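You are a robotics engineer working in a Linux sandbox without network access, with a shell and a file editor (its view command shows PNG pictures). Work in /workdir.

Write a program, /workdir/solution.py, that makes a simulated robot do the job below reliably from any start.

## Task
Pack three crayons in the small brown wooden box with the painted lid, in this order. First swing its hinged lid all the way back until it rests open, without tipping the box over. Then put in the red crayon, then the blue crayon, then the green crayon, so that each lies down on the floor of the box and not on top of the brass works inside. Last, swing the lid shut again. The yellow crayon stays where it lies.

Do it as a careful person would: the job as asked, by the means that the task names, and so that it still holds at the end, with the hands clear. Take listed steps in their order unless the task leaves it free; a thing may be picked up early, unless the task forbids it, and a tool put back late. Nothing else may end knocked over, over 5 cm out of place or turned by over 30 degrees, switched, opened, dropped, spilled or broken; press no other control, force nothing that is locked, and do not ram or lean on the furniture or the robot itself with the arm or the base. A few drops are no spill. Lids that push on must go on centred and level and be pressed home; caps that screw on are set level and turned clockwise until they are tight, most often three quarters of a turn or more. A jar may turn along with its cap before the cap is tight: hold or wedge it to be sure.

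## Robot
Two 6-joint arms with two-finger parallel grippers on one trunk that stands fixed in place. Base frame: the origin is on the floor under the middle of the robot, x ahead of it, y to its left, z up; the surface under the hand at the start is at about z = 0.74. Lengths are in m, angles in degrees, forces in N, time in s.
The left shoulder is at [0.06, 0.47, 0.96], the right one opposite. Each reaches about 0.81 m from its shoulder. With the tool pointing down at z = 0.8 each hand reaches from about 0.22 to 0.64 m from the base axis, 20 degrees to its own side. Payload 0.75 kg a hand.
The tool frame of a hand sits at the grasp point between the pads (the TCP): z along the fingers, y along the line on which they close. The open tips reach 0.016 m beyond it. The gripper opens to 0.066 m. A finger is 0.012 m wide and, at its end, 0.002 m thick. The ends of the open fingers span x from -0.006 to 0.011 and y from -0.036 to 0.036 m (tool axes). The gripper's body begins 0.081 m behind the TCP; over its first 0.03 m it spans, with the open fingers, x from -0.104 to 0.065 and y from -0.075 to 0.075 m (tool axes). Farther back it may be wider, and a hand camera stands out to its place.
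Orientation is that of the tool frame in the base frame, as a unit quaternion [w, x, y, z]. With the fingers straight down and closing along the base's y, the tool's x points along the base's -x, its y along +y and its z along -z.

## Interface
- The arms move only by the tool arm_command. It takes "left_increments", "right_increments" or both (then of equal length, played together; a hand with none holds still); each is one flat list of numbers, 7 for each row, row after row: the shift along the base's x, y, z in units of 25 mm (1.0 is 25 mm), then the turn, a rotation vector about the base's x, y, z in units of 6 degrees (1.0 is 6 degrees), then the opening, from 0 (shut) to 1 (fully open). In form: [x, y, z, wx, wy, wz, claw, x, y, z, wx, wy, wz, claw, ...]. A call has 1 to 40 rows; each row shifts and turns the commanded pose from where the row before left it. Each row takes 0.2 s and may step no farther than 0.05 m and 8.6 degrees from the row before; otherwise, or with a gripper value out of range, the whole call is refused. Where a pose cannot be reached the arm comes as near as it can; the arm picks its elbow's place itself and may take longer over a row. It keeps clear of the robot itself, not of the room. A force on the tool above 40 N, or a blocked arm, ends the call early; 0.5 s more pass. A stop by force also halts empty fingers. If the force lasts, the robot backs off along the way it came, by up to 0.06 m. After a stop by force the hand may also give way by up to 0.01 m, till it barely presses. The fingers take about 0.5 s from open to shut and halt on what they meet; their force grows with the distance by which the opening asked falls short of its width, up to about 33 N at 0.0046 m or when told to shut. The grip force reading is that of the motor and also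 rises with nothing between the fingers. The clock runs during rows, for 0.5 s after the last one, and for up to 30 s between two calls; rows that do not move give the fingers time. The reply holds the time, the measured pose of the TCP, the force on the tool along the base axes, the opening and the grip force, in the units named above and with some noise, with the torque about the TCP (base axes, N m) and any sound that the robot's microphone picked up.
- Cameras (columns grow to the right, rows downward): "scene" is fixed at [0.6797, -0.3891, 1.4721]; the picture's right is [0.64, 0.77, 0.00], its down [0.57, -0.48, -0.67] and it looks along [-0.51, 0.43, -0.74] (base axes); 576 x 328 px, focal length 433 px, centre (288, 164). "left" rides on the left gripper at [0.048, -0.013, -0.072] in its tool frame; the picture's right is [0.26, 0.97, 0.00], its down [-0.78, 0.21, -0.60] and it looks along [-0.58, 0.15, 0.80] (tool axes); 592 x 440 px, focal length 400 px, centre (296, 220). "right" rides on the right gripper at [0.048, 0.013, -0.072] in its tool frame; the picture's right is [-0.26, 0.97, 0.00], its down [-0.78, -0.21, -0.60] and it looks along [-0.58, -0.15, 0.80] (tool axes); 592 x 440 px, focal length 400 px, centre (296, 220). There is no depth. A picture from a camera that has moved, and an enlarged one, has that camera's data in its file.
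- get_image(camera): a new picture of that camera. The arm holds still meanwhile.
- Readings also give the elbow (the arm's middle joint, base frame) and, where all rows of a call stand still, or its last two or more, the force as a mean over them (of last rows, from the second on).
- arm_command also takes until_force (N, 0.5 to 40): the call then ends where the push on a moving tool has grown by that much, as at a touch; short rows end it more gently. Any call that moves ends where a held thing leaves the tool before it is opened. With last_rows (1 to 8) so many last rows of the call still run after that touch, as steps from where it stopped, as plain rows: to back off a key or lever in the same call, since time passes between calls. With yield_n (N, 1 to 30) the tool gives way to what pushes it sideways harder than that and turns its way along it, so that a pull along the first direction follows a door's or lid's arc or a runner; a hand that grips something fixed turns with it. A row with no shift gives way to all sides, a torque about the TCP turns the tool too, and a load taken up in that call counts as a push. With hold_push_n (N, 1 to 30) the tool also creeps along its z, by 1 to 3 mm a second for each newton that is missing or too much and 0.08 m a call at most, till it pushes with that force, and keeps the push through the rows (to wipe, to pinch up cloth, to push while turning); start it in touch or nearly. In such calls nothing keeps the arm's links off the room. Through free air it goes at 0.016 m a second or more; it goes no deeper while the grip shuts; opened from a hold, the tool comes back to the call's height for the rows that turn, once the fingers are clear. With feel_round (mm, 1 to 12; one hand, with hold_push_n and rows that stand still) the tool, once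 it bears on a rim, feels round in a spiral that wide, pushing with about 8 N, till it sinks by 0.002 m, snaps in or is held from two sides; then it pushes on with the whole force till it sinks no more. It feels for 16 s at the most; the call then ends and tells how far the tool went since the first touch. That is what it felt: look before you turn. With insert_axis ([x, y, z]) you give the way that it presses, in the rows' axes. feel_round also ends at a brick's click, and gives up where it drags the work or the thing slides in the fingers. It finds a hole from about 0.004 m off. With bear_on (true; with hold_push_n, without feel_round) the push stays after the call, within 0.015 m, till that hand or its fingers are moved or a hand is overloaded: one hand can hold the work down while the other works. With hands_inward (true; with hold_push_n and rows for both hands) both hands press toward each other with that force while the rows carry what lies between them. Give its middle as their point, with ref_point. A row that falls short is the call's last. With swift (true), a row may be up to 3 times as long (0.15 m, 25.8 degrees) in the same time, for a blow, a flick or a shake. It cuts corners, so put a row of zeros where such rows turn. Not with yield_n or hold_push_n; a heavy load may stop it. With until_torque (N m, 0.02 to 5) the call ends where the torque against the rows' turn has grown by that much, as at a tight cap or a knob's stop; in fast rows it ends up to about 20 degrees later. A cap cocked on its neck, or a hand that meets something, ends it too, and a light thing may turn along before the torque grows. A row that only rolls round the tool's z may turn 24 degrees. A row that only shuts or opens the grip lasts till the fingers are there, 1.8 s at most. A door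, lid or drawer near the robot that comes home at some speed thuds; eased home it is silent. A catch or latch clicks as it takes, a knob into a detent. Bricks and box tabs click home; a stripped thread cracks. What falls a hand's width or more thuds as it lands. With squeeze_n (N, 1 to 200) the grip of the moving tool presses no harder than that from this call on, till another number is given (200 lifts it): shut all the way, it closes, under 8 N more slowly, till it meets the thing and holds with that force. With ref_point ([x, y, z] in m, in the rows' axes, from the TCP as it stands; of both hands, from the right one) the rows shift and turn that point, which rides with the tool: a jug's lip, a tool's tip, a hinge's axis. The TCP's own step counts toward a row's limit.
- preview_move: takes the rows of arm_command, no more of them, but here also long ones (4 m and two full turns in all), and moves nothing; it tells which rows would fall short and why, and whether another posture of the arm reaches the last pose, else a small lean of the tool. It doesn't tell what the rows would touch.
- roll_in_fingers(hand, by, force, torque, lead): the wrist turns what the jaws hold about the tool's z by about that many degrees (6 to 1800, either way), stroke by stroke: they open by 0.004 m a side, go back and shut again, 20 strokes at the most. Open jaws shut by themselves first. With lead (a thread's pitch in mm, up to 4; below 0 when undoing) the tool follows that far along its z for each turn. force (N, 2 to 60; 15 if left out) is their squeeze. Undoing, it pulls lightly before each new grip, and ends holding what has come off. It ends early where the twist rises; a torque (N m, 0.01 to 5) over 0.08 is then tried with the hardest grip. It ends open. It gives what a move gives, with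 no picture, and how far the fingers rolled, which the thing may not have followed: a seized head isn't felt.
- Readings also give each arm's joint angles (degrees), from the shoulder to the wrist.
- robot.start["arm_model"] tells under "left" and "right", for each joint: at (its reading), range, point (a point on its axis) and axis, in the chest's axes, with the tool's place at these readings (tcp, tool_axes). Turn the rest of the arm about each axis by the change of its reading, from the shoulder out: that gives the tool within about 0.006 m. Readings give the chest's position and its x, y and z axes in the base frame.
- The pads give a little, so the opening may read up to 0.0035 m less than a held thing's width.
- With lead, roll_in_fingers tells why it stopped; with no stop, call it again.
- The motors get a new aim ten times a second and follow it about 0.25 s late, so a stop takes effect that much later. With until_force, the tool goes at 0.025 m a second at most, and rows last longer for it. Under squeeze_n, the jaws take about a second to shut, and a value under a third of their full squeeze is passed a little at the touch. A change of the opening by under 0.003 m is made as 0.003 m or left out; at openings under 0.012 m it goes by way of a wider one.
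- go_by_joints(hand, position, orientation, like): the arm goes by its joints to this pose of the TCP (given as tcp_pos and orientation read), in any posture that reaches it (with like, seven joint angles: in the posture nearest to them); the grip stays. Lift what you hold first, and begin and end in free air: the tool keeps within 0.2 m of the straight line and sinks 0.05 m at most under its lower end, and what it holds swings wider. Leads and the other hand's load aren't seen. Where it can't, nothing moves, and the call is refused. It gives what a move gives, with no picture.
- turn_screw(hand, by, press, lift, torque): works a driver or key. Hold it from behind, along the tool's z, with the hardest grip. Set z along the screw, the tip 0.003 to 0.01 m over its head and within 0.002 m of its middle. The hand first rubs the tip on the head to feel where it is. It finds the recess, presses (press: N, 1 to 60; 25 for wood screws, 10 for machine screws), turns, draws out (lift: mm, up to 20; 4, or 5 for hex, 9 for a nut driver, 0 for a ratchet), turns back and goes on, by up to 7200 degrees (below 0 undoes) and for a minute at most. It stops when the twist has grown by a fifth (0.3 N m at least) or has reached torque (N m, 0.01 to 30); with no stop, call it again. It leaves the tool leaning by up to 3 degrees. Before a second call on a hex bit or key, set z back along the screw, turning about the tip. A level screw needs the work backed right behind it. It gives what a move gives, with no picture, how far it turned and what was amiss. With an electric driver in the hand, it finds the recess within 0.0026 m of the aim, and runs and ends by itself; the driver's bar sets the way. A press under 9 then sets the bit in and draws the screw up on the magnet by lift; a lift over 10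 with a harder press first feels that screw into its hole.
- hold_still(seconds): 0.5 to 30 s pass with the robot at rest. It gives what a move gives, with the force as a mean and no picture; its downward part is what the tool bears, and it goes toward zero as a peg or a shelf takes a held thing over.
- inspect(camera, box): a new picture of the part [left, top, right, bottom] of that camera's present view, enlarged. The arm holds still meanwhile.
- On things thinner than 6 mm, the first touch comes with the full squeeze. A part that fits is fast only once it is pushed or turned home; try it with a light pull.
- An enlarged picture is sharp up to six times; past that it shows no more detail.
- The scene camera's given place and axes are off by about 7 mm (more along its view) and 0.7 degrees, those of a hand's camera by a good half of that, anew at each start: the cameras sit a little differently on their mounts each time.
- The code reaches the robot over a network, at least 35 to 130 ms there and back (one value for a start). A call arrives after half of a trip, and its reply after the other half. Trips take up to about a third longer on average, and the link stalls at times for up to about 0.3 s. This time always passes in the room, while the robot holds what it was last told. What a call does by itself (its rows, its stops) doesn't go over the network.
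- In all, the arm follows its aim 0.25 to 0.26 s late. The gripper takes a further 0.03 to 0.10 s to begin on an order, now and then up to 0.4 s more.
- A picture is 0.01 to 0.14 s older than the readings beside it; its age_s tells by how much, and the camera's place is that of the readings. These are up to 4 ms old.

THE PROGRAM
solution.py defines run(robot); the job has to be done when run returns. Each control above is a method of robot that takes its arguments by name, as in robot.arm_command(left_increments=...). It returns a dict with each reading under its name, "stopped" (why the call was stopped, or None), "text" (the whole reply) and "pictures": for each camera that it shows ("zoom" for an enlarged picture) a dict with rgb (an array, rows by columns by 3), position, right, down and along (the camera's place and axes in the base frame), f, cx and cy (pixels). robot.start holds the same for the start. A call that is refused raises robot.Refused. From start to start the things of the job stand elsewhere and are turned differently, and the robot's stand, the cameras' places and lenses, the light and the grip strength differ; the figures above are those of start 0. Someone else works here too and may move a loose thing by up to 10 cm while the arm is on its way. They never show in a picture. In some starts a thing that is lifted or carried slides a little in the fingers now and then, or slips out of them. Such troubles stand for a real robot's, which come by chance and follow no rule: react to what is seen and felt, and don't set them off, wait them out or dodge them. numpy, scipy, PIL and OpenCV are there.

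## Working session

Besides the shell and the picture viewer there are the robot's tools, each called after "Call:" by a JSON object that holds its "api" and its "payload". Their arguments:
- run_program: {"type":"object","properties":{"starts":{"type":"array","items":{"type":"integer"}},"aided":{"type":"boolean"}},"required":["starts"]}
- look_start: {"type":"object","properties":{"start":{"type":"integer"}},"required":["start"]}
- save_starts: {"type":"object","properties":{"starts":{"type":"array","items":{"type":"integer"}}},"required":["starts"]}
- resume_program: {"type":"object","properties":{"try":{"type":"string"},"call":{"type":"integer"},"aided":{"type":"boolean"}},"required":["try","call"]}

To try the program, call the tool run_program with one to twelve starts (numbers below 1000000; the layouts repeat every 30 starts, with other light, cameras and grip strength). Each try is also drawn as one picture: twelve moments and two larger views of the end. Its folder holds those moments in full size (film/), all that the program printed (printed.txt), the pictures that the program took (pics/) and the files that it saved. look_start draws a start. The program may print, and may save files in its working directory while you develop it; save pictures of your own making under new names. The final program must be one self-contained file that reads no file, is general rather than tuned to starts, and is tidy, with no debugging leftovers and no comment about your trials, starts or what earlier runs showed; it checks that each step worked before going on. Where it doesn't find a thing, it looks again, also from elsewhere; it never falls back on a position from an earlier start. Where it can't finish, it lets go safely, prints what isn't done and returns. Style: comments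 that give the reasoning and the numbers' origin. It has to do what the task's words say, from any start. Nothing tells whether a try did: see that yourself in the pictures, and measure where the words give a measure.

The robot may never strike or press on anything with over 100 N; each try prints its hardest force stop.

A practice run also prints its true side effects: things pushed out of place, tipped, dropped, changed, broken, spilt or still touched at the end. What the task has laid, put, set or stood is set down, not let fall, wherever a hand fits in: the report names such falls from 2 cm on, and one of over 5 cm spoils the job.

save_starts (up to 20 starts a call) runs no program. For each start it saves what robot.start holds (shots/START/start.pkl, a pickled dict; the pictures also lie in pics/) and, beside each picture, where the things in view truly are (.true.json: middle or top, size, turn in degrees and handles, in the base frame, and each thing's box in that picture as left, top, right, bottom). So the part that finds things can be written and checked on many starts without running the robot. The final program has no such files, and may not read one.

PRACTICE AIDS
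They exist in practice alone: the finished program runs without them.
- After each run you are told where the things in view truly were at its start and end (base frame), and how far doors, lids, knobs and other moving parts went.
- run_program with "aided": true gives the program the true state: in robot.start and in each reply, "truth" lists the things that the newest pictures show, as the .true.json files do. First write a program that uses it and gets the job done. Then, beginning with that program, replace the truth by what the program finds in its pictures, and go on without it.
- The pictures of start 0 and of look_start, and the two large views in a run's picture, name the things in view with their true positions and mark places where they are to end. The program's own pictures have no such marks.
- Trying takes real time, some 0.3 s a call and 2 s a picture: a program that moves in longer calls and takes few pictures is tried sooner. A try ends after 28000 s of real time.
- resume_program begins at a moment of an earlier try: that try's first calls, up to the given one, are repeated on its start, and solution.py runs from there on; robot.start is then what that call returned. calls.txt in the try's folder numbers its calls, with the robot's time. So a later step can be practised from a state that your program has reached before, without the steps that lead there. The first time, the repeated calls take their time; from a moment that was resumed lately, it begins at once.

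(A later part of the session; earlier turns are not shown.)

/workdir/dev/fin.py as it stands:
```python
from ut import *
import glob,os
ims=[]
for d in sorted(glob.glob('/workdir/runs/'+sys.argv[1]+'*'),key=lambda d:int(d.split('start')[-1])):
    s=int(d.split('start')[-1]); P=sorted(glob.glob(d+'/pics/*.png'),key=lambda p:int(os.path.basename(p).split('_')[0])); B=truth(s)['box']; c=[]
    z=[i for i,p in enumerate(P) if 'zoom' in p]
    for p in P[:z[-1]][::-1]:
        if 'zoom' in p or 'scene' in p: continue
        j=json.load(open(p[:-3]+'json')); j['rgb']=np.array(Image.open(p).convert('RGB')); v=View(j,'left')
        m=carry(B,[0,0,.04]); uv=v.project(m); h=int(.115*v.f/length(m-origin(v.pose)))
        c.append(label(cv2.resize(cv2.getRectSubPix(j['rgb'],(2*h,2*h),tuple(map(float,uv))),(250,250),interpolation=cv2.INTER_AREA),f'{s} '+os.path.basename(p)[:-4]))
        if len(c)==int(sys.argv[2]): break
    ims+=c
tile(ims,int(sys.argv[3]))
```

View /workdir/tmp/a.png

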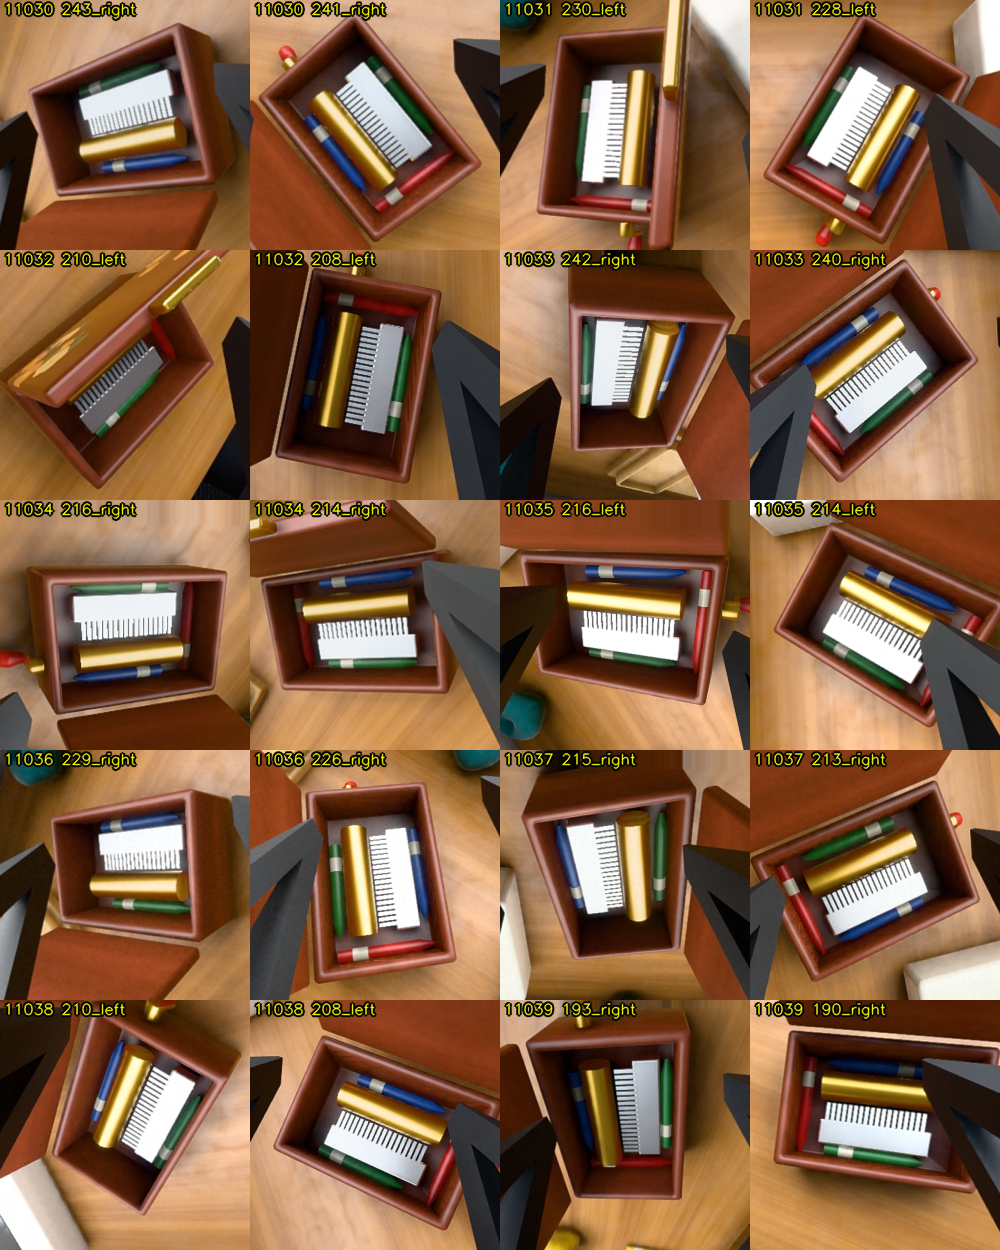

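Call:
{"api": "run_program", "payload": {"starts": [11050,11051,11052,11053,11054,11055,11056,11057,11058,11059]}}

```text
start 11050: the program ran to its end; ended at 622 s after 202 calls; force stops 0; side effects: none; picture: runs/056_start11050/film.png
truly, at the start (base frame, m): music box lid middle [0.527, -0.074, 0.816], turned to -0.0 degrees (shut 0.0, open 100.0); wax crayon middle [0.304, -0.071, 0.745], turned -11.0 degrees; music box middle [0.527, -0.073, 0.775], turned -7.0 degrees; wax crayon middle [0.216, 0.229, 0.745], turned 66.0 degrees; wax crayon middle [0.247, 0.086, 0.745], turned -21.0 degrees; sewing run button middle [0.455, -0.26, 0.93], slid to -0.0 (shut 0.0, open 0.003); wool ball middle [0.433, 0.274, 0.764], turned 91.0 degrees; wax crayon middle [0.28, 0.27, 0.745], turned 90.0 degrees; wool ball middle [0.432, 0.368, 0.767], turned 90.0 degrees; presser foot middle [0.521, -0.214, 0.858], slid to 0.0003 (shut 0.0, open 0.016); winder cone middle [0.58, 0.35, 0.825], turned to 0.0 degrees (shut 0.0, open 360.0); wool winder crank middle [0.528, 0.405, 0.795], turned to 0.0 degrees (shut 0.0, open 360.0); wool winder middle [0.58, 0.295, 0.765], turned -90.0 degrees; sewing machine middle [0.502, -0.365, 0.876], turned -90.0 degrees
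truly, at the end (base frame, m): music box lid middle [0.523, -0.075, 0.816], turned to -0.0 degrees (shut 0.0, open 100.0); music box middle [0.523, -0.074, 0.775], turned -10.0 degrees; wax crayon middle [0.537, -0.035, 0.765], turned 78.0 degrees; bobbin winder middle [0.51, -0.49, 1.014], slid to 0.0 (shut 0.0, open 0.02); stitch dial middle [0.435, -0.515, 0.9], turned to 0.0 degrees (shut 0.0, open 180.0); sewing hand wheel middle [0.51, -0.584, 0.945], turned to 0.0 degrees (shut 0.0, open 360.0); sewing machine middle [0.502, -0.365, 0.876], turned -90.0 degrees; sewing needle bar middle [0.504, -0.255, 0.875], slid to 0.0004 (shut 0.0, open 0.022); sewing machine switch middle [0.406, -0.515, 0.77], turned to -10.0 degrees (shut -10.0, open 10.0); wax crayon middle [0.28, 0.27, 0.745], turned 90.0 degrees; presser foot middle [0.521, -0.214, 0.858], slid to 0.0003 (shut 0.0, open 0.016); cotton reel middle [0.34, -0.65, 0.762], turned 90.0 degrees; cotton reel middle [0.39, -0.65, 0.762], turned 90.0 degrees; cotton reel middle [0.44, -0.65, 0.762], turned 90.0 degrees
truly, parts that move: music box lid turns from 0 (shut) to 100 (open) degrees: -0 at the start, -0 to 100 on the way, -0 at the end; sewing run button slides from 0 (shut) to 3 (open) mm: -0 at the start, -0 to -0 on the way, -0 at the end; presser foot slides from 0 (shut) to 16 (open) mm: 0.3 at the start, 0.3 to 0.3 on the way, 0.3 at the end; winder cone turns from 0 (shut) to 360 (open) degrees: 0 at the start, 0 to 0 on the way, 0 at the end; wool winder crank turns from 0 (shut) to 360 (open) degrees: 0 at the start, 0 to 0 on the way, 0 at the end; bobbin winder slides from 0 (shut) to 20 (open) mm: 0 at the start, 0 to 0 on the way, 0 at the end; sewing machine switch turns from -10 (shut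) to 10 (open) degrees: -10 at the start, -10 to -10 on the way, -10 at the end; stitch dial turns from 0 (shut) to 180 (open) degrees: 0 at the start, 0 to 0 on the way, 0 at the end
Done: find the box
Done: open the lid
Done: pack the red crayon
Done: pack the blue crayon
Done: pack the green crayon
Done: shut the lid

start 11051: the program ran to its end; ended at 521 s after 185 calls; force stops 1, the hardest at 40 N; side effects: none; picture: runs/056_start11051/film.png
truly, at the start (base frame, m): music box lid middle [0.493, 0.111, 0.816], turned to -0.0 degrees (shut 0.0, open 100.0); wax crayon middle [0.341, -0.172, 0.745], turned 160.0 degrees; music box middle [0.494, 0.112, 0.775], turned -25.0 degrees; wax crayon middle [0.288, 0.188, 0.745], turned 8.0 degrees; wax crayon middle [0.3, -0.005, 0.745], turned -91.0 degrees; sewing run button middle [0.555, -0.26, 0.93], slid to -0.0 (shut 0.0, open 0.003); wax crayon middle [0.38, 0.27, 0.745], turned 90.0 degrees; presser foot middle [0.621, -0.214, 0.858], slid to 0.0003 (shut 0.0, open 0.016); wool ball middle [0.533, 0.274, 0.764], turned 91.0 degrees
truly, at the end (base frame, m): music box lid middle [0.493, 0.107, 0.816], turned to -0.0 degrees (shut 0.0, open 100.0); wax crayon middle [0.432, 0.134, 0.765], turned 156.0 degrees; music box middle [0.493, 0.108, 0.775], turned -24.0 degrees; wax crayon middle [0.508, 0.144, 0.765], turned 64.0 degrees; stitch dial middle [0.535, -0.515, 0.9], turned to 0.0 degrees (shut 0.0, open 180.0); sewing hand wheel middle [0.61, -0.583, 0.945], turned to 0.0 degrees (shut 0.0, open 360.0); sewing machine middle [0.603, -0.365, 0.876], turned -90.0 degrees; wax crayon middle [0.38, 0.27, 0.745], turned 90.0 degrees; sewing machine switch middle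 [0.506, -0.515, 0.77], turned to -10.0 degrees (shut -10.0, open 10.0); cotton patch middle [0.42, 0.55, 0.74], its own corners [[0.32, 0.65, 0.74], [0.32, 0.45, 0.74], [0.52, 0.45, 0.74], [0.52, 0.65, 0.74]], 100% lying open; wool ball middle [0.531, 0.368, 0.767], turned 90.0 degrees; cotton reel middle [0.44, -0.65, 0.762], turned 90.0 degrees; wool ball middle [0.533, 0.274, 0.764], turned 91.0 degrees; presser foot middle [0.621, -0.214, 0.858], slid to 0.0003 (shut 0.0, open 0.016); wool winder crank middle [0.628, 0.405, 0.795], turned to 0.0 degrees (shut 0.0, open 360.0)
truly, parts that move: music box lid turns from 0 (shut) to 100 (open) degrees: -0 at the start, -0 to 100 on the way, -0 at the end; sewing run button slides from 0 (shut) to 3 (open) mm: -0 at the start, -0 to -0 on the way, -0 at the end; presser foot slides from 0 (shut) to 16 (open) mm: 0.3 at the start, 0.3 to 0.3 on the way, 0.3 at the end; music box crank turns from 0 (shut) to 360 (open) degrees: -0 at the start, -0 to 0.3 on the way, 0.3 at the end; wool winder crank turns from 0 (shut) to 360 (open) degrees: 0 at the start, 0 to 0 on the way, 0 at the end; stitch dial turns from 0 (shut) to 180 (open) degrees: 0 at the start, 0 to 0 on the way, 0 at the end; sewing hand wheel turns from 0 (shut) to 360 (open) degrees: 0 at the start, 0 to 0 on the way, 0 at the end; sewing machine switch turns from -10 (shut) to 10 (open) degrees: -10 at the start, -10 to -10 on the way, -10 at the end
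Done: find the box
Done: open the lid
Done: pack the red crayon
Done: pack the blue crayon
Done: pack the green crayon
Done: shut the lid

start 11052: the program ran to its end; ended at 601 s after 194 calls; force stops 0; side effects: none; picture: runs/056_start11052/film.png
truly, at the start (base frame, m): music box lid middle [0.547, 0.028, 0.816], turned to -0.0 degrees (shut 0.0, open 100.0); wax crayon middle [0.221, -0.127, 0.745], turned -107.0 degrees; music box middle [0.546, 0.027, 0.775], turned 116.0 degrees; wax crayon middle [0.253, 0.315, 0.745], turned -94.0 degrees; wax crayon middle [0.286, 0.11, 0.745], turned 123.0 degrees; sewing run button middle [0.455, -0.26, 0.93], slid to -0.0 (shut 0.0, open 0.003); presser foot middle [0.521, -0.214, 0.858], slid to 0.0003 (shut 0.0, open 0.016); wax crayon middle [0.28, 0.27, 0.745], turned 90.0 degrees; wool ball middle [0.433, 0.274, 0.764], turned 91.0 degrees; music box crank middle [0.488, 0.106, 0.769], turned to -0.0 degrees (shut 0.0, open 360.0); wool ball middle [0.432, 0.368, 0.767], turned 90.0 degrees; winder cone middle [0.58, 0.35, 0.825], turned to 0.0 degrees (shut 0.0, open 360.0); sewing machine middle [0.502, -0.365, 0.876], turned -90.0 degrees
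truly, at the end (base frame, m): music box lid middle [0.541, 0.019, 0.816], turned to -0.0 degrees (shut 0.0, open 100.0); music box middle [0.54, 0.019, 0.775], turned 122.0 degrees; wax crayon middle [0.576, 0.038, 0.765], turned 32.0 degrees; bobbin winder middle [0.51, -0.49, 1.014], slid to 0.0 (shut 0.0, open 0.02); stitch dial middle [0.435, -0.515, 0.9], turned to 0.0 degrees (shut 0.0, open 180.0); sewing run button middle [0.455, -0.26, 0.93], slid to -0.0 (shut 0.0, open 0.003); sewing hand wheel middle [0.51, -0.584, 0.945], turned to 0.0 degrees (shut 0.0, open 360.0); sewing machine middle [0.502, -0.365, 0.876], turned -90.0 degrees; sewing machine switch middle [0.406, -0.515, 0.77], turned to -10.0 degrees (shut -10.0, open 10.0); wool ball middle [0.432, 0.368, 0.767], turned 90.0 degrees; cotton patch middle [0.32, 0.55, 0.74], its own corners [[0.22, 0.65, 0.74], [0.22, 0.45, 0.74], [0.42, 0.45, 0.74], [0.42, 0.65, 0.74]], 100% lying open; wool winder crank middle [0.528, 0.405, 0.795], turned to 0.0 degrees (shut 0.0, open 360.0); wax crayon middle [0.28, 0.27, 0.745], turned 90.0 degrees; wool ball middle [0.433, 0.274, 0.764], turned 91.0 degrees; presser foot middle [0.521, -0.214, 0.858], slid to 0.0003 (shut 0.0, open 0.016); winder cone middle [0.58, 0.35, 0.825], turned to 0.0 degrees (shut 0.0, open 360.0)
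truly, parts that move: music box lid turns from 0 (shut) to 100 (open) degrees: -0 at the start, -0 to 100 on the way, -0 at the end; sewing run button slides from 0 (shut) to 3 (open) mm: -0 at the start, -0 to -0 on the way, -0 at the end; presser foot slides from 0 (shut) to 16 (open) mm: 0.3 at the start, 0.3 to 0.3 on the way, 0.3 at the end; music box crank turns from 0 (shut) to 360 (open) degrees: -0 at the start, -0.1 to -0 on the way, -0.1 at the end; winder cone turns from 0 (shut) to 360 (open) degrees: 0 at the start, 0 to 0 on the way, 0 at the end; wool winder crank turns from 0 (shut) to 360 (open) degrees: 0 at the start, 0 to 0 on the way, 0 at the end; lantern crank turns from 0 (shut) to 360 (open) degrees: -0 at the start, -0 to -0 on the way, -0 at the end; lantern switch turns from -10 (shut) to 10 (open) degrees: -10 at the start, -10 to -10 on the way, -10 at the end
Done: find the box
Done: open the lid
Done: pack the red crayon
Done: pack the blue crayon
Done: pack the green crayon
Done: shut the lid

start 11053: the program ran to its end; ended at 568 s after 198 calls; force stops 0; side effects: none; picture: runs/056_start11053/film.png
truly, at the start (base frame, m): music box lid middle [0.568, -0.117, 0.816], turned to -0.0 degrees (shut 0.0, open 100.0); wax crayon middle [0.402, -0.172, 0.745], turned 66.0 degrees; music box middle [0.568, -0.116, 0.775], turned 13.0 degrees; wax crayon middle [0.386, 0.138, 0.745], turned -98.0 degrees; wax crayon middle [0.319, -0.139, 0.745], turned -164.0 degrees; wax crayon middle [0.38, 0.17, 0.745], turned 90.0 degrees; sewing run button middle [0.555, -0.36, 0.93], slid to -0.0 (shut 0.0, open 0.003); wool ball middle [0.533, 0.174, 0.764], turned 91.0 degrees
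truly, at the end (base frame, m): music box lid middle [0.565, -0.118, 0.816], turned to -0.0 degrees (shut 0.0, open 100.0); wax crayon middle [0.5, -0.132, 0.765], turned -169.0 degrees; music box middle [0.565, -0.117, 0.775], turned 11.0 degrees; wax crayon middle [0.555, -0.077, 0.765], turned 101.0 degrees; sewing run button middle [0.555, -0.36, 0.93], slid to -0.0 (shut 0.0, open 0.003); stitch dial middle [0.535, -0.615, 0.9], turned to 0.0 degrees (shut 0.0, open 180.0); cotton patch middle [0.42, 0.45, 0.74], its own corners [[0.32, 0.55, 0.74], [0.32, 0.35, 0.74], [0.52, 0.35, 0.74], [0.52, 0.55, 0.74]], 100% lying open; sewing machine middle [0.602, -0.465, 0.876], turned -90.0 degrees; presser foot middle [0.621, -0.314, 0.858], slid to 0.0003 (shut 0.0, open 0.016); sewing machine switch middle [0.506, -0.615, 0.77], turned to -10.0 degrees (shut -10.0, open 10.0); wool ball middle [0.532, 0.268, 0.767], turned 90.0 degrees; sewing hand wheel middle [0.61, -0.684, 0.945], turned to 0.0 degrees (shut 0.0, open 360.0); wax crayon middle [0.38, 0.17, 0.745], turned 90.0 degrees
truly, parts that move: music box lid turns from 0 (shut) to 100 (open) degrees: -0 at the start, -0 to 100 on the way, -0 at the end; sewing run button slides from 0 (shut) to 3 (open) mm: -0 at the start, -0 to -0 on the way, -0 at the end; presser foot slides from 0 (shut) to 16 (open) mm: 0.3 at the start, 0.3 to 0.3 on the way, 0.3 at the end; stitch dial turns from 0 (shut) to 180 (open) degrees: 0 at the start, 0 to 0 on the way, 0 at the end; sewing machine switch turns from -10 (shut) to 10 (open) degrees: -10 at the start, -10 to -10 on the way, -10 at the end; music box crank turns from 0 (shut) to 360 (open) degrees: -0 at the start, -0 to 0.1 on the way, 0.1 at the end; winder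 cone turns from 0 (shut) to 360 (open) degrees: 0 at the start, 0 to 0 on the way, 0 at the end; sewing needle bar slides from 0 (shut) to 22 (open) mm: 0.4 at the start, 0.4 to 0.4 on the way, 0.4 at the end
Done: find the box
Done: open the lid
Done: pack the red crayon
Done: pack the blue crayon
Done: pack the green crayon
Done: shut the lid

start 11054: the program ran to its end; ended at 633 s after 218 calls; force stops 0; side effects: none; picture: runs/056_start11054/film.png
truly, at the start (base frame, m): music box lid middle [0.573, -0.067, 0.816], turned to -0.0 degrees (shut 0.0, open 100.0); wax crayon middle [0.3, -0.278, 0.745], turned -91.0 degrees; music box middle [0.572, -0.066, 0.775], turned 27.0 degrees; wax crayon middle [0.261, 0.143, 0.745], turned -138.0 degrees; wax crayon middle [0.316, -0.122, 0.745], turned -51.0 degrees; sewing run button middle [0.505, -0.31, 0.93], slid to -0.0 (shut 0.0, open 0.003); presser foot middle [0.571, -0.264, 0.858], slid to 0.0003 (shut 0.0, open 0.016); wax crayon middle [0.33, 0.22, 0.745], turned 90.0 degrees; wool ball middle [0.483, 0.224, 0.764], turned 91.0 degrees; sewing machine middle [0.552, -0.415, 0.876], turned -90.0 degrees; wool ball middle [0.482, 0.318, 0.767], turned 90.0 degrees; music box crank middle [0.65, -0.007, 0.769], turned to -0.0 degrees (shut 0.0, open 360.0); winder cone middle [0.63, 0.3, 0.825], turned to 0.0 degrees (shut 0.0, open 360.0); wool winder middle [0.63, 0.245, 0.765], turned -90.0 degrees; wool winder crank middle [0.578, 0.355, 0.795], turned to 0.0 degrees (shut 0.0, open 360.0)
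truly, at the end (base frame, m): music box lid middle [0.569, -0.067, 0.816], turned to -0.0 degrees (shut 0.0, open 100.0); wax crayon middle [0.51, -0.096, 0.765], turned -154.0 degrees; music box middle [0.569, -0.066, 0.775], turned 26.0 degrees; wax crayon middle [0.55, -0.03, 0.765], turned 115.0 degrees; bobbin winder middle [0.56, -0.54, 1.014], slid to 0.0 (shut 0.0, open 0.02); stitch dial middle [0.485, -0.565, 0.9], turned to 0.0 degrees (shut 0.0, open 180.0); sewing machine middle [0.552, -0.415, 0.876], turned -90.0 degrees; sewing hand wheel middle [0.56, -0.634, 0.945], turned to 0.0 degrees (shut 0.0, open 360.0); cotton patch middle [0.37, 0.5, 0.74], its own corners [[0.27, 0.6, 0.74], [0.27, 0.4, 0.74], [0.47, 0.4, 0.74], [0.47, 0.6, 0.74]], 100% lying open; sewing machine switch middle [0.456, -0.565, 0.77], turned to -10.0 degrees (shut -10.0, open 10.0); presser foot middle [0.571, -0.264, 0.858], slid to 0.0003 (shut 0.0, open 0.016); wool ball middle [0.482, 0.318, 0.767], turned 90.0 degrees; wax crayon middle [0.33, 0.22, 0.745], turned 90.0 degrees; wool winder crank middle [0.578, 0.355, 0.795], turned to 0.0 degrees (shut 0.0, open 360.0); wool ball middle [0.483, 0.224, 0.764], turned 91.0 degrees; cotton reel middle [0.39, -0.7, 0.762], turned 90.0 degrees
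truly, parts that move: music box lid turns from 0 (shut) to 100 (open) degrees: -0 at the start, -0 to 100 on the way, -0 at the end; sewing run button slides from 0 (shut) to 3 (open) mm: -0 at the start, -0 to -0 on the way, -0 at the end; presser foot slides from 0 (shut) to 16 (open) mm: 0.3 at the start, 0.3 to 0.3 on the way, 0.3 at the end; music box crank turns from 0 (shut) to 360 (open) degrees: -0 at the start, -0.1 to -0 on the way, -0.1 at the end; winder cone turns from 0 (shut) to 360 (open) degrees: 0 at the start, 0 to 0 on the way, 0 at the end; wool winder crank turns from 0 (shut) to 360 (open) degrees: 0 at the start, 0 to 0 on the way, 0 at the end; lantern crank turns from 0 (shut) to 360 (open) degrees: -0 at the start, -0 to -0 on the way, -0 at the end; stitch dial turns from 0 (shut) to 180 (open) degrees: 0 at the start, 0 to 0 on the way, 0 at the end
Done: find the box
Done: open the lid
Done: pack the red crayon
Done: pack the blue crayon
Done: pack the green crayon
Done: shut the lid

start 11055: the program ran to its end; ended at 596 s after 194 calls; force stops 0; side effects: none; picture: runs/056_start11055/film.png
truly, at the start (base frame, m): music box lid middle [0.584, -0.001, 0.816], turned to -0.0 degrees (shut 0.0, open 100.0); wax crayon middle [0.358, -0.025, 0.745], turned 92.0 degrees; music box middle [0.584, -0.002, 0.775], turned -173.0 degrees; wax crayon middle [0.271, 0.145, 0.745], turned -170.0 degrees; wax crayon middle [0.368, 0.055, 0.745], turned 167.0 degrees; sewing run button middle [0.505, -0.21, 0.93], slid to -0.0 (shut 0.0, open 0.003); presser foot middle [0.571, -0.164, 0.858], slid to 0.0003 (shut 0.0, open 0.016); music box crank middle [0.491, -0.032, 0.769], turned to -0.0 degrees (shut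 0.0, open 360.0); wax crayon middle [0.33, 0.32, 0.745], turned 90.0 degrees; wool ball middle [0.483, 0.324, 0.764], turned 91.0 degrees; sewing machine middle [0.552, -0.315, 0.876], turned -90.0 degrees; bobbin winder middle [0.56, -0.44, 1.014], slid to 0.0 (shut 0.0, open 0.02); stitch dial middle [0.485, -0.465, 0.9], turned to 0.0 degrees (shut 0.0, open 180.0)
truly, at the end (base frame, m): music box lid middle [0.586, -0.005, 0.816], turned to -0.0 degrees (shut 0.0, open 100.0); wax crayon middle [0.52, -0.015, 0.765], turned 8.0 degrees; music box middle [0.586, -0.007, 0.775], turned -172.0 degrees; wax crayon middle [0.584, -0.048, 0.765], turned 100.0 degrees; wax crayon middle [0.581, 0.034, 0.765], turned 99.0 degrees; stitch dial middle [0.485, -0.465, 0.9], turned to 0.0 degrees (shut 0.0, open 180.0); bobbin winder middle [0.56, -0.44, 1.014], slid to 0.0 (shut 0.0, open 0.02); sewing hand wheel middle [0.56, -0.534, 0.945], turned to 0.0 degrees (shut 0.0, open 360.0); sewing machine middle [0.552, -0.315, 0.876], turned -90.0 degrees; sewing machine switch middle [0.456, -0.465, 0.77], turned to -10.0 degrees (shut -10.0, open 10.0); wax crayon middle [0.33, 0.32, 0.745], turned 90.0 degrees; cotton reel middle [0.39, -0.6, 0.762], turned 90.0 degrees; cotton reel middle [0.44, -0.6, 0.762], turned 90.0 degrees; cotton reel middle [0.49, -0.6, 0.762], turned 90.0 degrees; presser foot middle [0.571, -0.164, 0.858], slid to 0.0003 (shut 0.0, open 0.016); cotton reel middle [0.54, -0.6, 0.762], turned 90.0 degrees
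truly, parts that move: music box lid turns from 0 (shut) to 100 (open) degrees: -0 at the start, -0 to 100 on the way, -0 at the end; sewing run button slides from 0 (shut) to 3 (open) mm: -0 at the start, -0 to -0 on the way, -0 at the end; presser foot slides from 0 (shut) to 16 (open) mm: 0.3 at the start, 0.3 to 0.3 on the way, 0.3 at the end; music box crank turns from 0 (shut) to 360 (open) degrees: -0 at the start, -0 to -0 on the way, -0 at the end; bobbin winder slides from 0 (shut) to 20 (open) mm: 0 at the start, 0 to 0 on the way, 0 at the end; stitch dial turns from 0 (shut) to 180 (open) degrees: 0 at the start, 0 to 0 on the way, 0 at the end; winder cone turns from 0 (shut) to 360 (open) degrees: 0 at the start, 0 to 0 on the way, 0 at the end; sewing hand wheel turns from 0 (shut) to 360 (open) degrees: 0 at the start, 0 to 0 on the way, 0 at the end
Done: find the box
Done: open the lid
Done: pack the red crayon
Done: pack the blue crayon
Done: pack the green crayon
Done: shut the lid

start 11056: the program ran to its end; ended at 640 s after 205 calls; force stops 0; side effects: none; picture: runs/056_start11056/film.png
truly, at the start (base frame, m): music box lid middle [0.572, -0.006, 0.816], turned to -0.0 degrees (shut 0.0, open 100.0); wax crayon middle [0.316, -0.194, 0.745], turned -86.0 degrees; music box middle [0.572, -0.005, 0.775], turned -7.0 degrees; wax crayon middle [0.291, 0.237, 0.745], turned 29.0 degrees; wax crayon middle [0.34, -0.001, 0.745], turned 35.0 degrees; sewing run button middle [0.505, -0.21, 0.93], slid to -0.0 (shut 0.0, open 0.003); presser foot middle [0.571, -0.164, 0.858], slid to 0.0003 (shut 0.0, open 0.016); wax crayon middle [0.33, 0.32, 0.745], turned 90.0 degrees; sewing machine middle [0.552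, -0.315, 0.876], turned -90.0 degrees; wool ball middle [0.483, 0.324, 0.764], turned 91.0 degrees; bobbin winder middle [0.56, -0.44, 1.014], slid to 0.0 (shut 0.0, open 0.02); stitch dial middle [0.485, -0.465, 0.9], turned to 0.0 degrees (shut 0.0, open 180.0); wool ball middle [0.482, 0.418, 0.767], turned 90.0 degrees; sewing machine switch middle [0.456, -0.465, 0.77], turned to -10.0 degrees (shut -10.0, open 10.0)
truly, at the end (base frame, m): music box lid middle [0.568, -0.007, 0.816], turned to -0.0 degrees (shut 0.0, open 100.0); wax crayon middle [0.502, 0.001, 0.765], turned 172.0 degrees; music box middle [0.569, -0.006, 0.775], turned -8.0 degrees; wax crayon middle [0.557, -0.046, 0.765], turned 82.0 degrees; stitch dial middle [0.485, -0.465, 0.9], turned to 0.0 degrees (shut 0.0, open 180.0); bobbin winder middle [0.56, -0.44, 1.014], slid to 0.0 (shut 0.0, open 0.02); sewing hand wheel middle [0.56, -0.534, 0.945], turned to 0.0 degrees (shut 0.0, open 360.0); wax crayon middle [0.33, 0.32, 0.745], turned 90.0 degrees; sewing machine middle [0.552, -0.315, 0.876], turned -90.0 degrees; sewing machine switch middle [0.456, -0.465, 0.77], turned to -10.0 degrees (shut -10.0, open 10.0); cotton reel middle [0.39, -0.6, 0.762], turned 90.0 degrees; cotton reel middle [0.44, -0.6, 0.762], turned 90.0 degrees; cotton reel middle [0.49, -0.6, 0.762], turned 90.0 degrees; presser foot middle [0.571, -0.164, 0.858], slid to 0.0003 (shut 0.0, open 0.016); cotton reel middle [0.54, -0.6, 0.762], turned 90.0 degrees
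truly, parts that move: music box lid turns from 0 (shut) to 100 (open) degrees: -0 at the start, -0 to 100 on the way, -0 at the end; sewing run button slides from 0 (shut) to 3 (open) mm: -0 at the start, -0 to -0 on the way, -0 at the end; presser foot slides from 0 (shut) to 16 (open) mm: 0.3 at the start, 0.3 to 0.3 on the way, 0.3 at the end; bobbin winder slides from 0 (shut) to 20 (open) mm: 0 at the start, 0 to 0 on the way, 0 at the end; stitch dial turns from 0 (shut) to 180 (open) degrees: 0 at the start, 0 to 0 on the way, 0 at the end; sewing machine switch turns from -10 (shut) to 10 (open) degrees: -10 at the start, -10 to -10 on the way, -10 at the end; wool winder crank turns from 0 (shut) to 360 (open) degrees: 0 at the start, 0 to 0 on the way, 0 at the end; winder cone turns from 0 (shut) to 360 (open) degrees: 0 at the start, 0 to 0 on the way, 0 at the end
Done: find the box
Done: open the lid
Done: pack the red crayon
Done: pack the blue crayon
Setback: the green crayon has slid in the fingers
Done: pack the green crayon
Done: shut the lid

start 11057: the program ran to its end; ended at 661 s after 218 calls; force stops 3, the hardest at 40 N; side effects: none; picture: runs/056_start11057/film.png
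truly, at the start (base frame, m): music box lid middle [0.585, -0.05, 0.816], turned to -0.0 degrees (shut 0.0, open 100.0); wax crayon middle [0.276, -0.11, 0.745], turned 11.0 degrees; music box middle [0.584, -0.049, 0.775], turned 38.0 degrees; wax crayon middle [0.262, 0.107, 0.745], turned -170.0 degrees; wax crayon middle [0.295, -0.002, 0.745], turned 99.0 degrees; sewing run button middle [0.505, -0.26, 0.93], slid to -0.0 (shut 0.0, open 0.003); wax crayon middle [0.33, 0.27, 0.745], turned 90.0 degrees; presser foot middle [0.571, -0.214, 0.858], slid to 0.0003 (shut 0.0, open 0.016); wool ball middle [0.483, 0.274, 0.764], turned 91.0 degrees; wool ball middle [0.482, 0.368, 0.767], turned 90.0 degrees; sewing machine middle [0.552, -0.365, 0.876], turned -90.0 degrees; winder cone middle [0.63, 0.35, 0.825], turned to 0.0 degrees (shut 0.0, open 360.0); wool winder crank middle [0.578, 0.405, 0.795], turned to 0.0 degrees (shut 0.0, open 360.0); music box crank middle [0.648, 0.025, 0.769], turned to -0.0 degrees (shut 0.0, open 360.0); wool winder middle [0.63, 0.295, 0.765], turned -90.0 degrees
truly, at the end (base frame, m): music box lid middle [0.581, -0.037, 0.816], turned to -0.0 degrees (shut 0.0, open 100.0); wax crayon middle [0.525, -0.072, 0.765], turned -149.0 degrees; music box middle [0.581, -0.036, 0.775], turned 31.0 degrees; wax crayon middle [0.556, -0.004, 0.765], turned 119.0 degrees; wax crayon middle [0.604, -0.07, 0.765], turned 122.0 degrees; bobbin winder middle [0.56, -0.49, 1.014], slid to 0.0 (shut 0.0, open 0.02); stitch dial middle [0.485, -0.515, 0.9], turned to 0.0 degrees (shut 0.0, open 180.0); sewing hand wheel middle [0.56, -0.584, 0.945], turned to 0.0 degrees (shut 0.0, open 360.0); sewing machine middle [0.552,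 -0.365, 0.876], turned -90.0 degrees; sewing machine switch middle [0.456, -0.515, 0.77], turned to -10.0 degrees (shut -10.0, open 10.0); wool ball middle [0.482, 0.368, 0.767], turned 90.0 degrees; wax crayon middle [0.33, 0.27, 0.745], turned 90.0 degrees; cotton patch middle [0.37, 0.55, 0.74], its own corners [[0.27, 0.65, 0.74], [0.27, 0.45, 0.74], [0.47, 0.45, 0.74], [0.47, 0.65, 0.74]], 100% lying open; wool ball middle [0.483, 0.274, 0.764], turned 91.0 degrees; wool winder crank middle [0.578, 0.405, 0.795], turned to 0.0 degrees (shut 0.0, open 360.0); presser foot middle [0.571, -0.214, 0.858], slid to 0.0003 (shut 0.0, open 0.016)
truly, parts that move: music box lid turns from 0 (shut) to 100 (open) degrees: -0 at the start, -0 to 100 on the way, -0 at the end; sewing run button slides from 0 (shut) to 3 (open) mm: -0 at the start, -0 to -0 on the way, -0 at the end; presser foot slides from 0 (shut) to 16 (open) mm: 0.3 at the start, 0.3 to 0.3 on the way, 0.3 at the end; winder cone turns from 0 (shut) to 360 (open) degrees: 0 at the start, 0 to 0 on the way, 0 at the end; wool winder crank turns from 0 (shut) to 360 (open) degrees: 0 at the start, 0 to 0 on the way, 0 at the end; music box crank turns from 0 (shut) to 360 (open) degrees: -0 at the start, -0 to -0 on the way, -0 at the end; lantern crank turns from 0 (shut) to 360 (open) degrees: -0 at the start, -0 to -0 on the way, -0 at the end; sewing machine switch turns from -10 (shut) to 10 (open) degrees: -10 at the start, -10 to -10 on the way, -10 at the end
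Done: find the box
Done: open the lid
Done: pack the red crayon
Done: pack the blue crayon
Done: pack the green crayon
Done: shut the lid

start 11058: the program ran to its end; ended at 505 s after 168 calls; force stops 0; side effects: none; picture: runs/056_start11058/film.png
truly, at the start (base frame, m): music box lid middle [0.428, -0.063, 0.816], turned to -0.0 degrees (shut 0.0, open 100.0); wax crayon middle [0.288, -0.198, 0.745], turned -145.0 degrees; music box middle [0.429, -0.064, 0.775], turned -116.0 degrees; wax crayon middle [0.301, 0.113, 0.745], turned -82.0 degrees; wax crayon middle [0.289, 0.036, 0.745], turned 140.0 degrees; music box crank middle [0.403, -0.158, 0.769], turned to -0.0 degrees (shut 0.0, open 360.0); presser foot middle [0.521, -0.314, 0.858], slid to 0.0003 (shut 0.0, open 0.016); wax crayon middle [0.28, 0.17, 0.745], turned 90.0 degrees; wool ball middle [0.433, 0.174, 0.764], turned 91.0 degrees; wool ball middle [0.432, 0.268, 0.767], turned 90.0 degrees; sewing machine middle [0.502, -0.465, 0.876], turned -90.0 degrees; winder cone middle [0.58, 0.25, 0.825], turned to 0.0 degrees (shut 0.0, open 360.0)
truly, at the end (base frame, m): music box lid middle [0.428, -0.062, 0.816], turned to -0.0 degrees (shut 0.0, open 100.0); wax crayon middle [0.4, -0.122, 0.765], turned 64.0 degrees; music box middle [0.429, -0.063, 0.775], turned -115.0 degrees; wax crayon middle [0.395, -0.038, 0.765], turned -25.0 degrees; wax crayon middle [0.466, -0.081, 0.765], turned -26.0 degrees; sewing run button middle [0.455, -0.36, 0.93], slid to -0.0 (shut 0.0, open 0.003); bobbin winder middle [0.51, -0.59, 1.014], slid to 0.0 (shut 0.0, open 0.02); sewing machine middle [0.502, -0.465, 0.876], turned -90.0 degrees; presser foot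 middle [0.521, -0.314, 0.858], slid to 0.0003 (shut 0.0, open 0.016); cotton patch middle [0.32, 0.45, 0.74], its own corners [[0.22, 0.55, 0.74], [0.22, 0.35, 0.74], [0.42, 0.35, 0.74], [0.42, 0.55, 0.74]], 100% lying open; sewing hand wheel middle [0.51, -0.684, 0.945], turned to 0.0 degrees (shut 0.0, open 360.0); wool ball middle [0.432, 0.268, 0.767], turned 90.0 degrees; sewing machine switch middle [0.406, -0.615, 0.77], turned to -10.0 degrees (shut -10.0, open 10.0); lantern crank middle [0.51, 0.5, 0.769], turned to -0.0 degrees (shut 0.0, open 360.0); wool winder crank middle [0.528, 0.305, 0.795], turned to 0.0 degrees (shut 0.0, open 360.0); wind-up lantern middle [0.58, 0.5, 0.855], turned -90.0 degrees
truly, parts that move: music box lid turns from 0 (shut) to 100 (open) degrees: -0 at the start, -0 to 100 on the way, -0 at the end; music box crank turns from 0 (shut) to 360 (open) degrees: -0 at the start, -0.1 to -0 on the way, -0.1 at the end; presser foot slides from 0 (shut) to 16 (open) mm: 0.3 at the start, 0.3 to 0.3 on the way, 0.3 at the end; winder cone turns from 0 (shut) to 360 (open) degrees: 0 at the start, 0 to 0 on the way, 0 at the end; wool winder crank turns from 0 (shut) to 360 (open) degrees: 0 at the start, 0 to 0 on the way, 0 at the end; lantern crank turns from 0 (shut) to 360 (open) degrees: -0 at the start, -0 to -0 on the way, -0 at the end; lantern switch turns from -10 (shut) to 10 (open) degrees: -10 at the start, -10 to -10 on the way, -10 at the end; sewing run button slides from 0 (shut) to 3 (open) mm: -0 at the start, -0 to -0 on the way, -0 at the end
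Done: find the box
Done: open the lid
Done: pack the red crayon
Done: pack the blue crayon
Done: pack the green crayon
Done: shut the lid

start 11059: the program ran to its end; ended at 575 s after 198 calls; force stops 0; side effects: none; picture: runs/056_start11059/film.png
truly, at the start (base frame, m): music box lid middle [0.499, -0.003, 0.816], turned to -0.0 degrees (shut 0.0, open 100.0); wax crayon middle [0.245, -0.131, 0.745], turned 147.0 degrees; music box middle [0.5, -0.004, 0.775], turned -147.0 degrees; wax crayon middle [0.228, 0.11, 0.745], turned -179.0 degrees; wax crayon middle [0.288, 0.063, 0.745], turned -178.0 degrees; music box crank middle [0.429, -0.072, 0.769], turned to -0.0 degrees (shut 0.0, open 360.0); wax crayon middle [0.33, 0.22, 0.745], turned 90.0 degrees; presser foot middle [0.571, -0.264, 0.858], slid to 0.0003 (shut 0.0, open 0.016); sewing needle bar middle [0.554, -0.305, 0.875], slid to 0.0004 (shut 0.0, open 0.022); wool ball middle [0.483, 0.224, 0.764], turned 91.0 degrees; wool ball middle [0.482, 0.318, 0.767], turned 90.0 degrees; winder cone middle [0.63, 0.3, 0.825], turned to 0.0 degrees (shut 0.0, open 360.0); wool winder crank middle [0.578, 0.355, 0.795], turned to 0.0 degrees (shut 0.0, open 360.0); sewing machine middle [0.552, -0.415, 0.876], turned -90.0 degrees; wool winder middle [0.63, 0.245, 0.765], turned -90.0 degrees
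truly, at the end (base frame, m): music box lid middle [0.499, -0.005, 0.816], turned to -0.0 degrees (shut 0.0, open 100.0); music box middle [0.5, -0.006, 0.775], turned -146.0 degrees; wax crayon middle [0.471, 0.024, 0.765], turned 123.0 degrees; sewing run button middle [0.505, -0.31, 0.93], slid to -0.0 (shut 0.0, open 0.003); bobbin winder middle [0.56, -0.54, 1.014], slid to 0.0 (shut 0.0, open 0.02); stitch dial middle [0.485, -0.565, 0.9], turned to 0.0 degrees (shut 0.0, open 180.0); sewing machine middle [0.552, -0.415, 0.876], turned -90.0 degrees; sewing hand wheel middle [0.56, -0.634, 0.945], turned to 0.0 degrees (shut 0.0, open 360.0); sewing machine switch middle [0.456, -0.565, 0.77], turned to -10.0 degrees (shut -10.0, open 10.0); presser foot middle [0.571, -0.264, 0.858], slid to 0.0003 (shut 0.0, open 0.016); wool ball middle [0.482, 0.318, 0.767], turned 90.0 degrees; wax crayon middle [0.33, 0.22, 0.745], turned 90.0 degrees; wool winder crank middle [0.578, 0.355, 0.795], turned to 0.0 degrees (shut 0.0, open 360.0); wool ball middle [0.483, 0.224, 0.764], turned 91.0 degrees; cotton reel middle [0.39, -0.7, 0.762], turned 90.0 degrees; winder cone middle [0.63, 0.3, 0.825], turned to 0.0 degrees (shut 0.0, open 360.0)
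truly, parts that move: music box lid turns from 0 (shut) to 100 (open) degrees: -0 at the start, -0 to 100 on the way, -0 at the end; music box crank turns from 0 (shut) to 360 (open) degrees: -0 at the start, -0.1 to -0 on the way, -0.1 at the end; presser foot slides from 0 (shut) to 16 (open) mm: 0.3 at the start, 0.3 to 0.3 on the way, 0.3 at the end; sewing needle bar slides from 0 (shut) to 22 (open) mm: 0.4 at the start, 0.4 to 0.4 on the way, 0.4 at the end; winder cone turns from 0 (shut) to 360 (open) degrees: 0 at the start, 0 to 0 on the way, 0 at the end; wool winder crank turns from 0 (shut) to 360 (open) degrees: 0 at the start, 0 to 0 on the way, 0 at the end; bobbin winder slides from 0 (shut) to 20 (open) mm: 0 at the start, 0 to 0 on the way, 0 at the end; stitch dial turns from 0 (shut) to 180 (open) degrees: 0 at the start, 0 to 0 on the way, 0 at the end
Done: find the box
Done: open the lid
Done: pack the red crayon
Done: pack the blue crayon
Done: pack the green crayon
Done: shut the lid
```

```bash
cd /workdir; md5sum solution.py dev/solution_055.py; cd dev; OMP_NUM_THREADS=1 python fin.py 056 2 4; ls -la /workdir/tmp/a.png
```

```text
72221f582fcd77d84e22aa4efab2b6cb  solution.py
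72221f582fcd77d84e22aa4efab2b6cb  dev/solution_055.py
-rw-r--r-- 1 agent agent 1648648 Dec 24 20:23 /workdir/tmp/a.png
```

View /workdir/tmp/a.png

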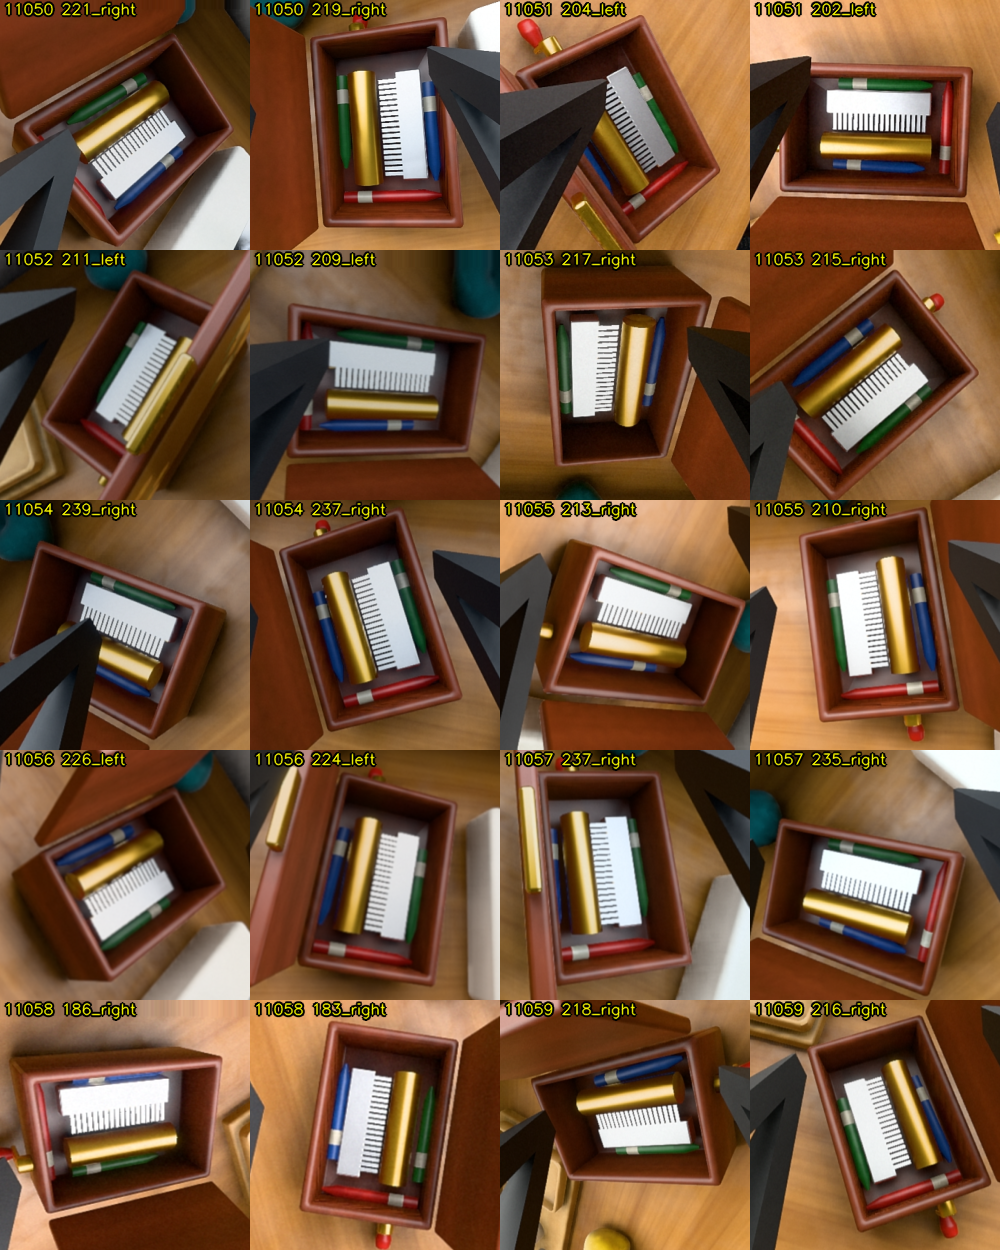

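```bash
cd /workdir; cat dev/fin.py; ls; ls -d */056* 2>/dev/null | head -20
```

```text
from ut import *
import glob,os
ims=[]
for d in sorted(glob.glob('/workdir/runs/'+sys.argv[1]+'*'),key=lambda d:int(d.split('start')[-1])):
    s=int(d.split('start')[-1]); P=sorted(glob.glob(d+'/pics/*.png'),key=lambda p:int(os.path.basename(p).split('_')[0])); B=truth(s)['box']; c=[]
    z=[i for i,p in enumerate(P) if 'zoom' in p]
    for p in P[:z[-1]][::-1]:
        if 'zoom' in p or 'scene' in p: continue
        j=json.load(open(p[:-3]+'json')); j['rgb']=np.array(Image.open(p).convert('RGB')); v=View(j,'left')
        m=carry(B,[0,0,.04]); uv=v.project(m); h=int(.115*v.f/length(m-origin(v.pose)))
        c.append(label(cv2.resize(cv2.getRectSubPix(j['rgb'],(2*h,2*h),tuple(map(float,uv))),(250,250),interpolation=cv2.INTER_AREA),f'{s} '+os.path.basename(p)[:-4]))
        if len(c)==int(sys.argv[2]): break
    ims+=c
tile(ims,int(sys.argv[3]))
dev
pics
runs
shots
solution.py
src
start0
tmp
runs/056_start11050
runs/056_start11051
runs/056_start11052
runs/056_start11053
runs/056_start11054
runs/056_start11055
runs/056_start11056
runs/056_start11057
runs/056_start11058
runs/056_start11059
```

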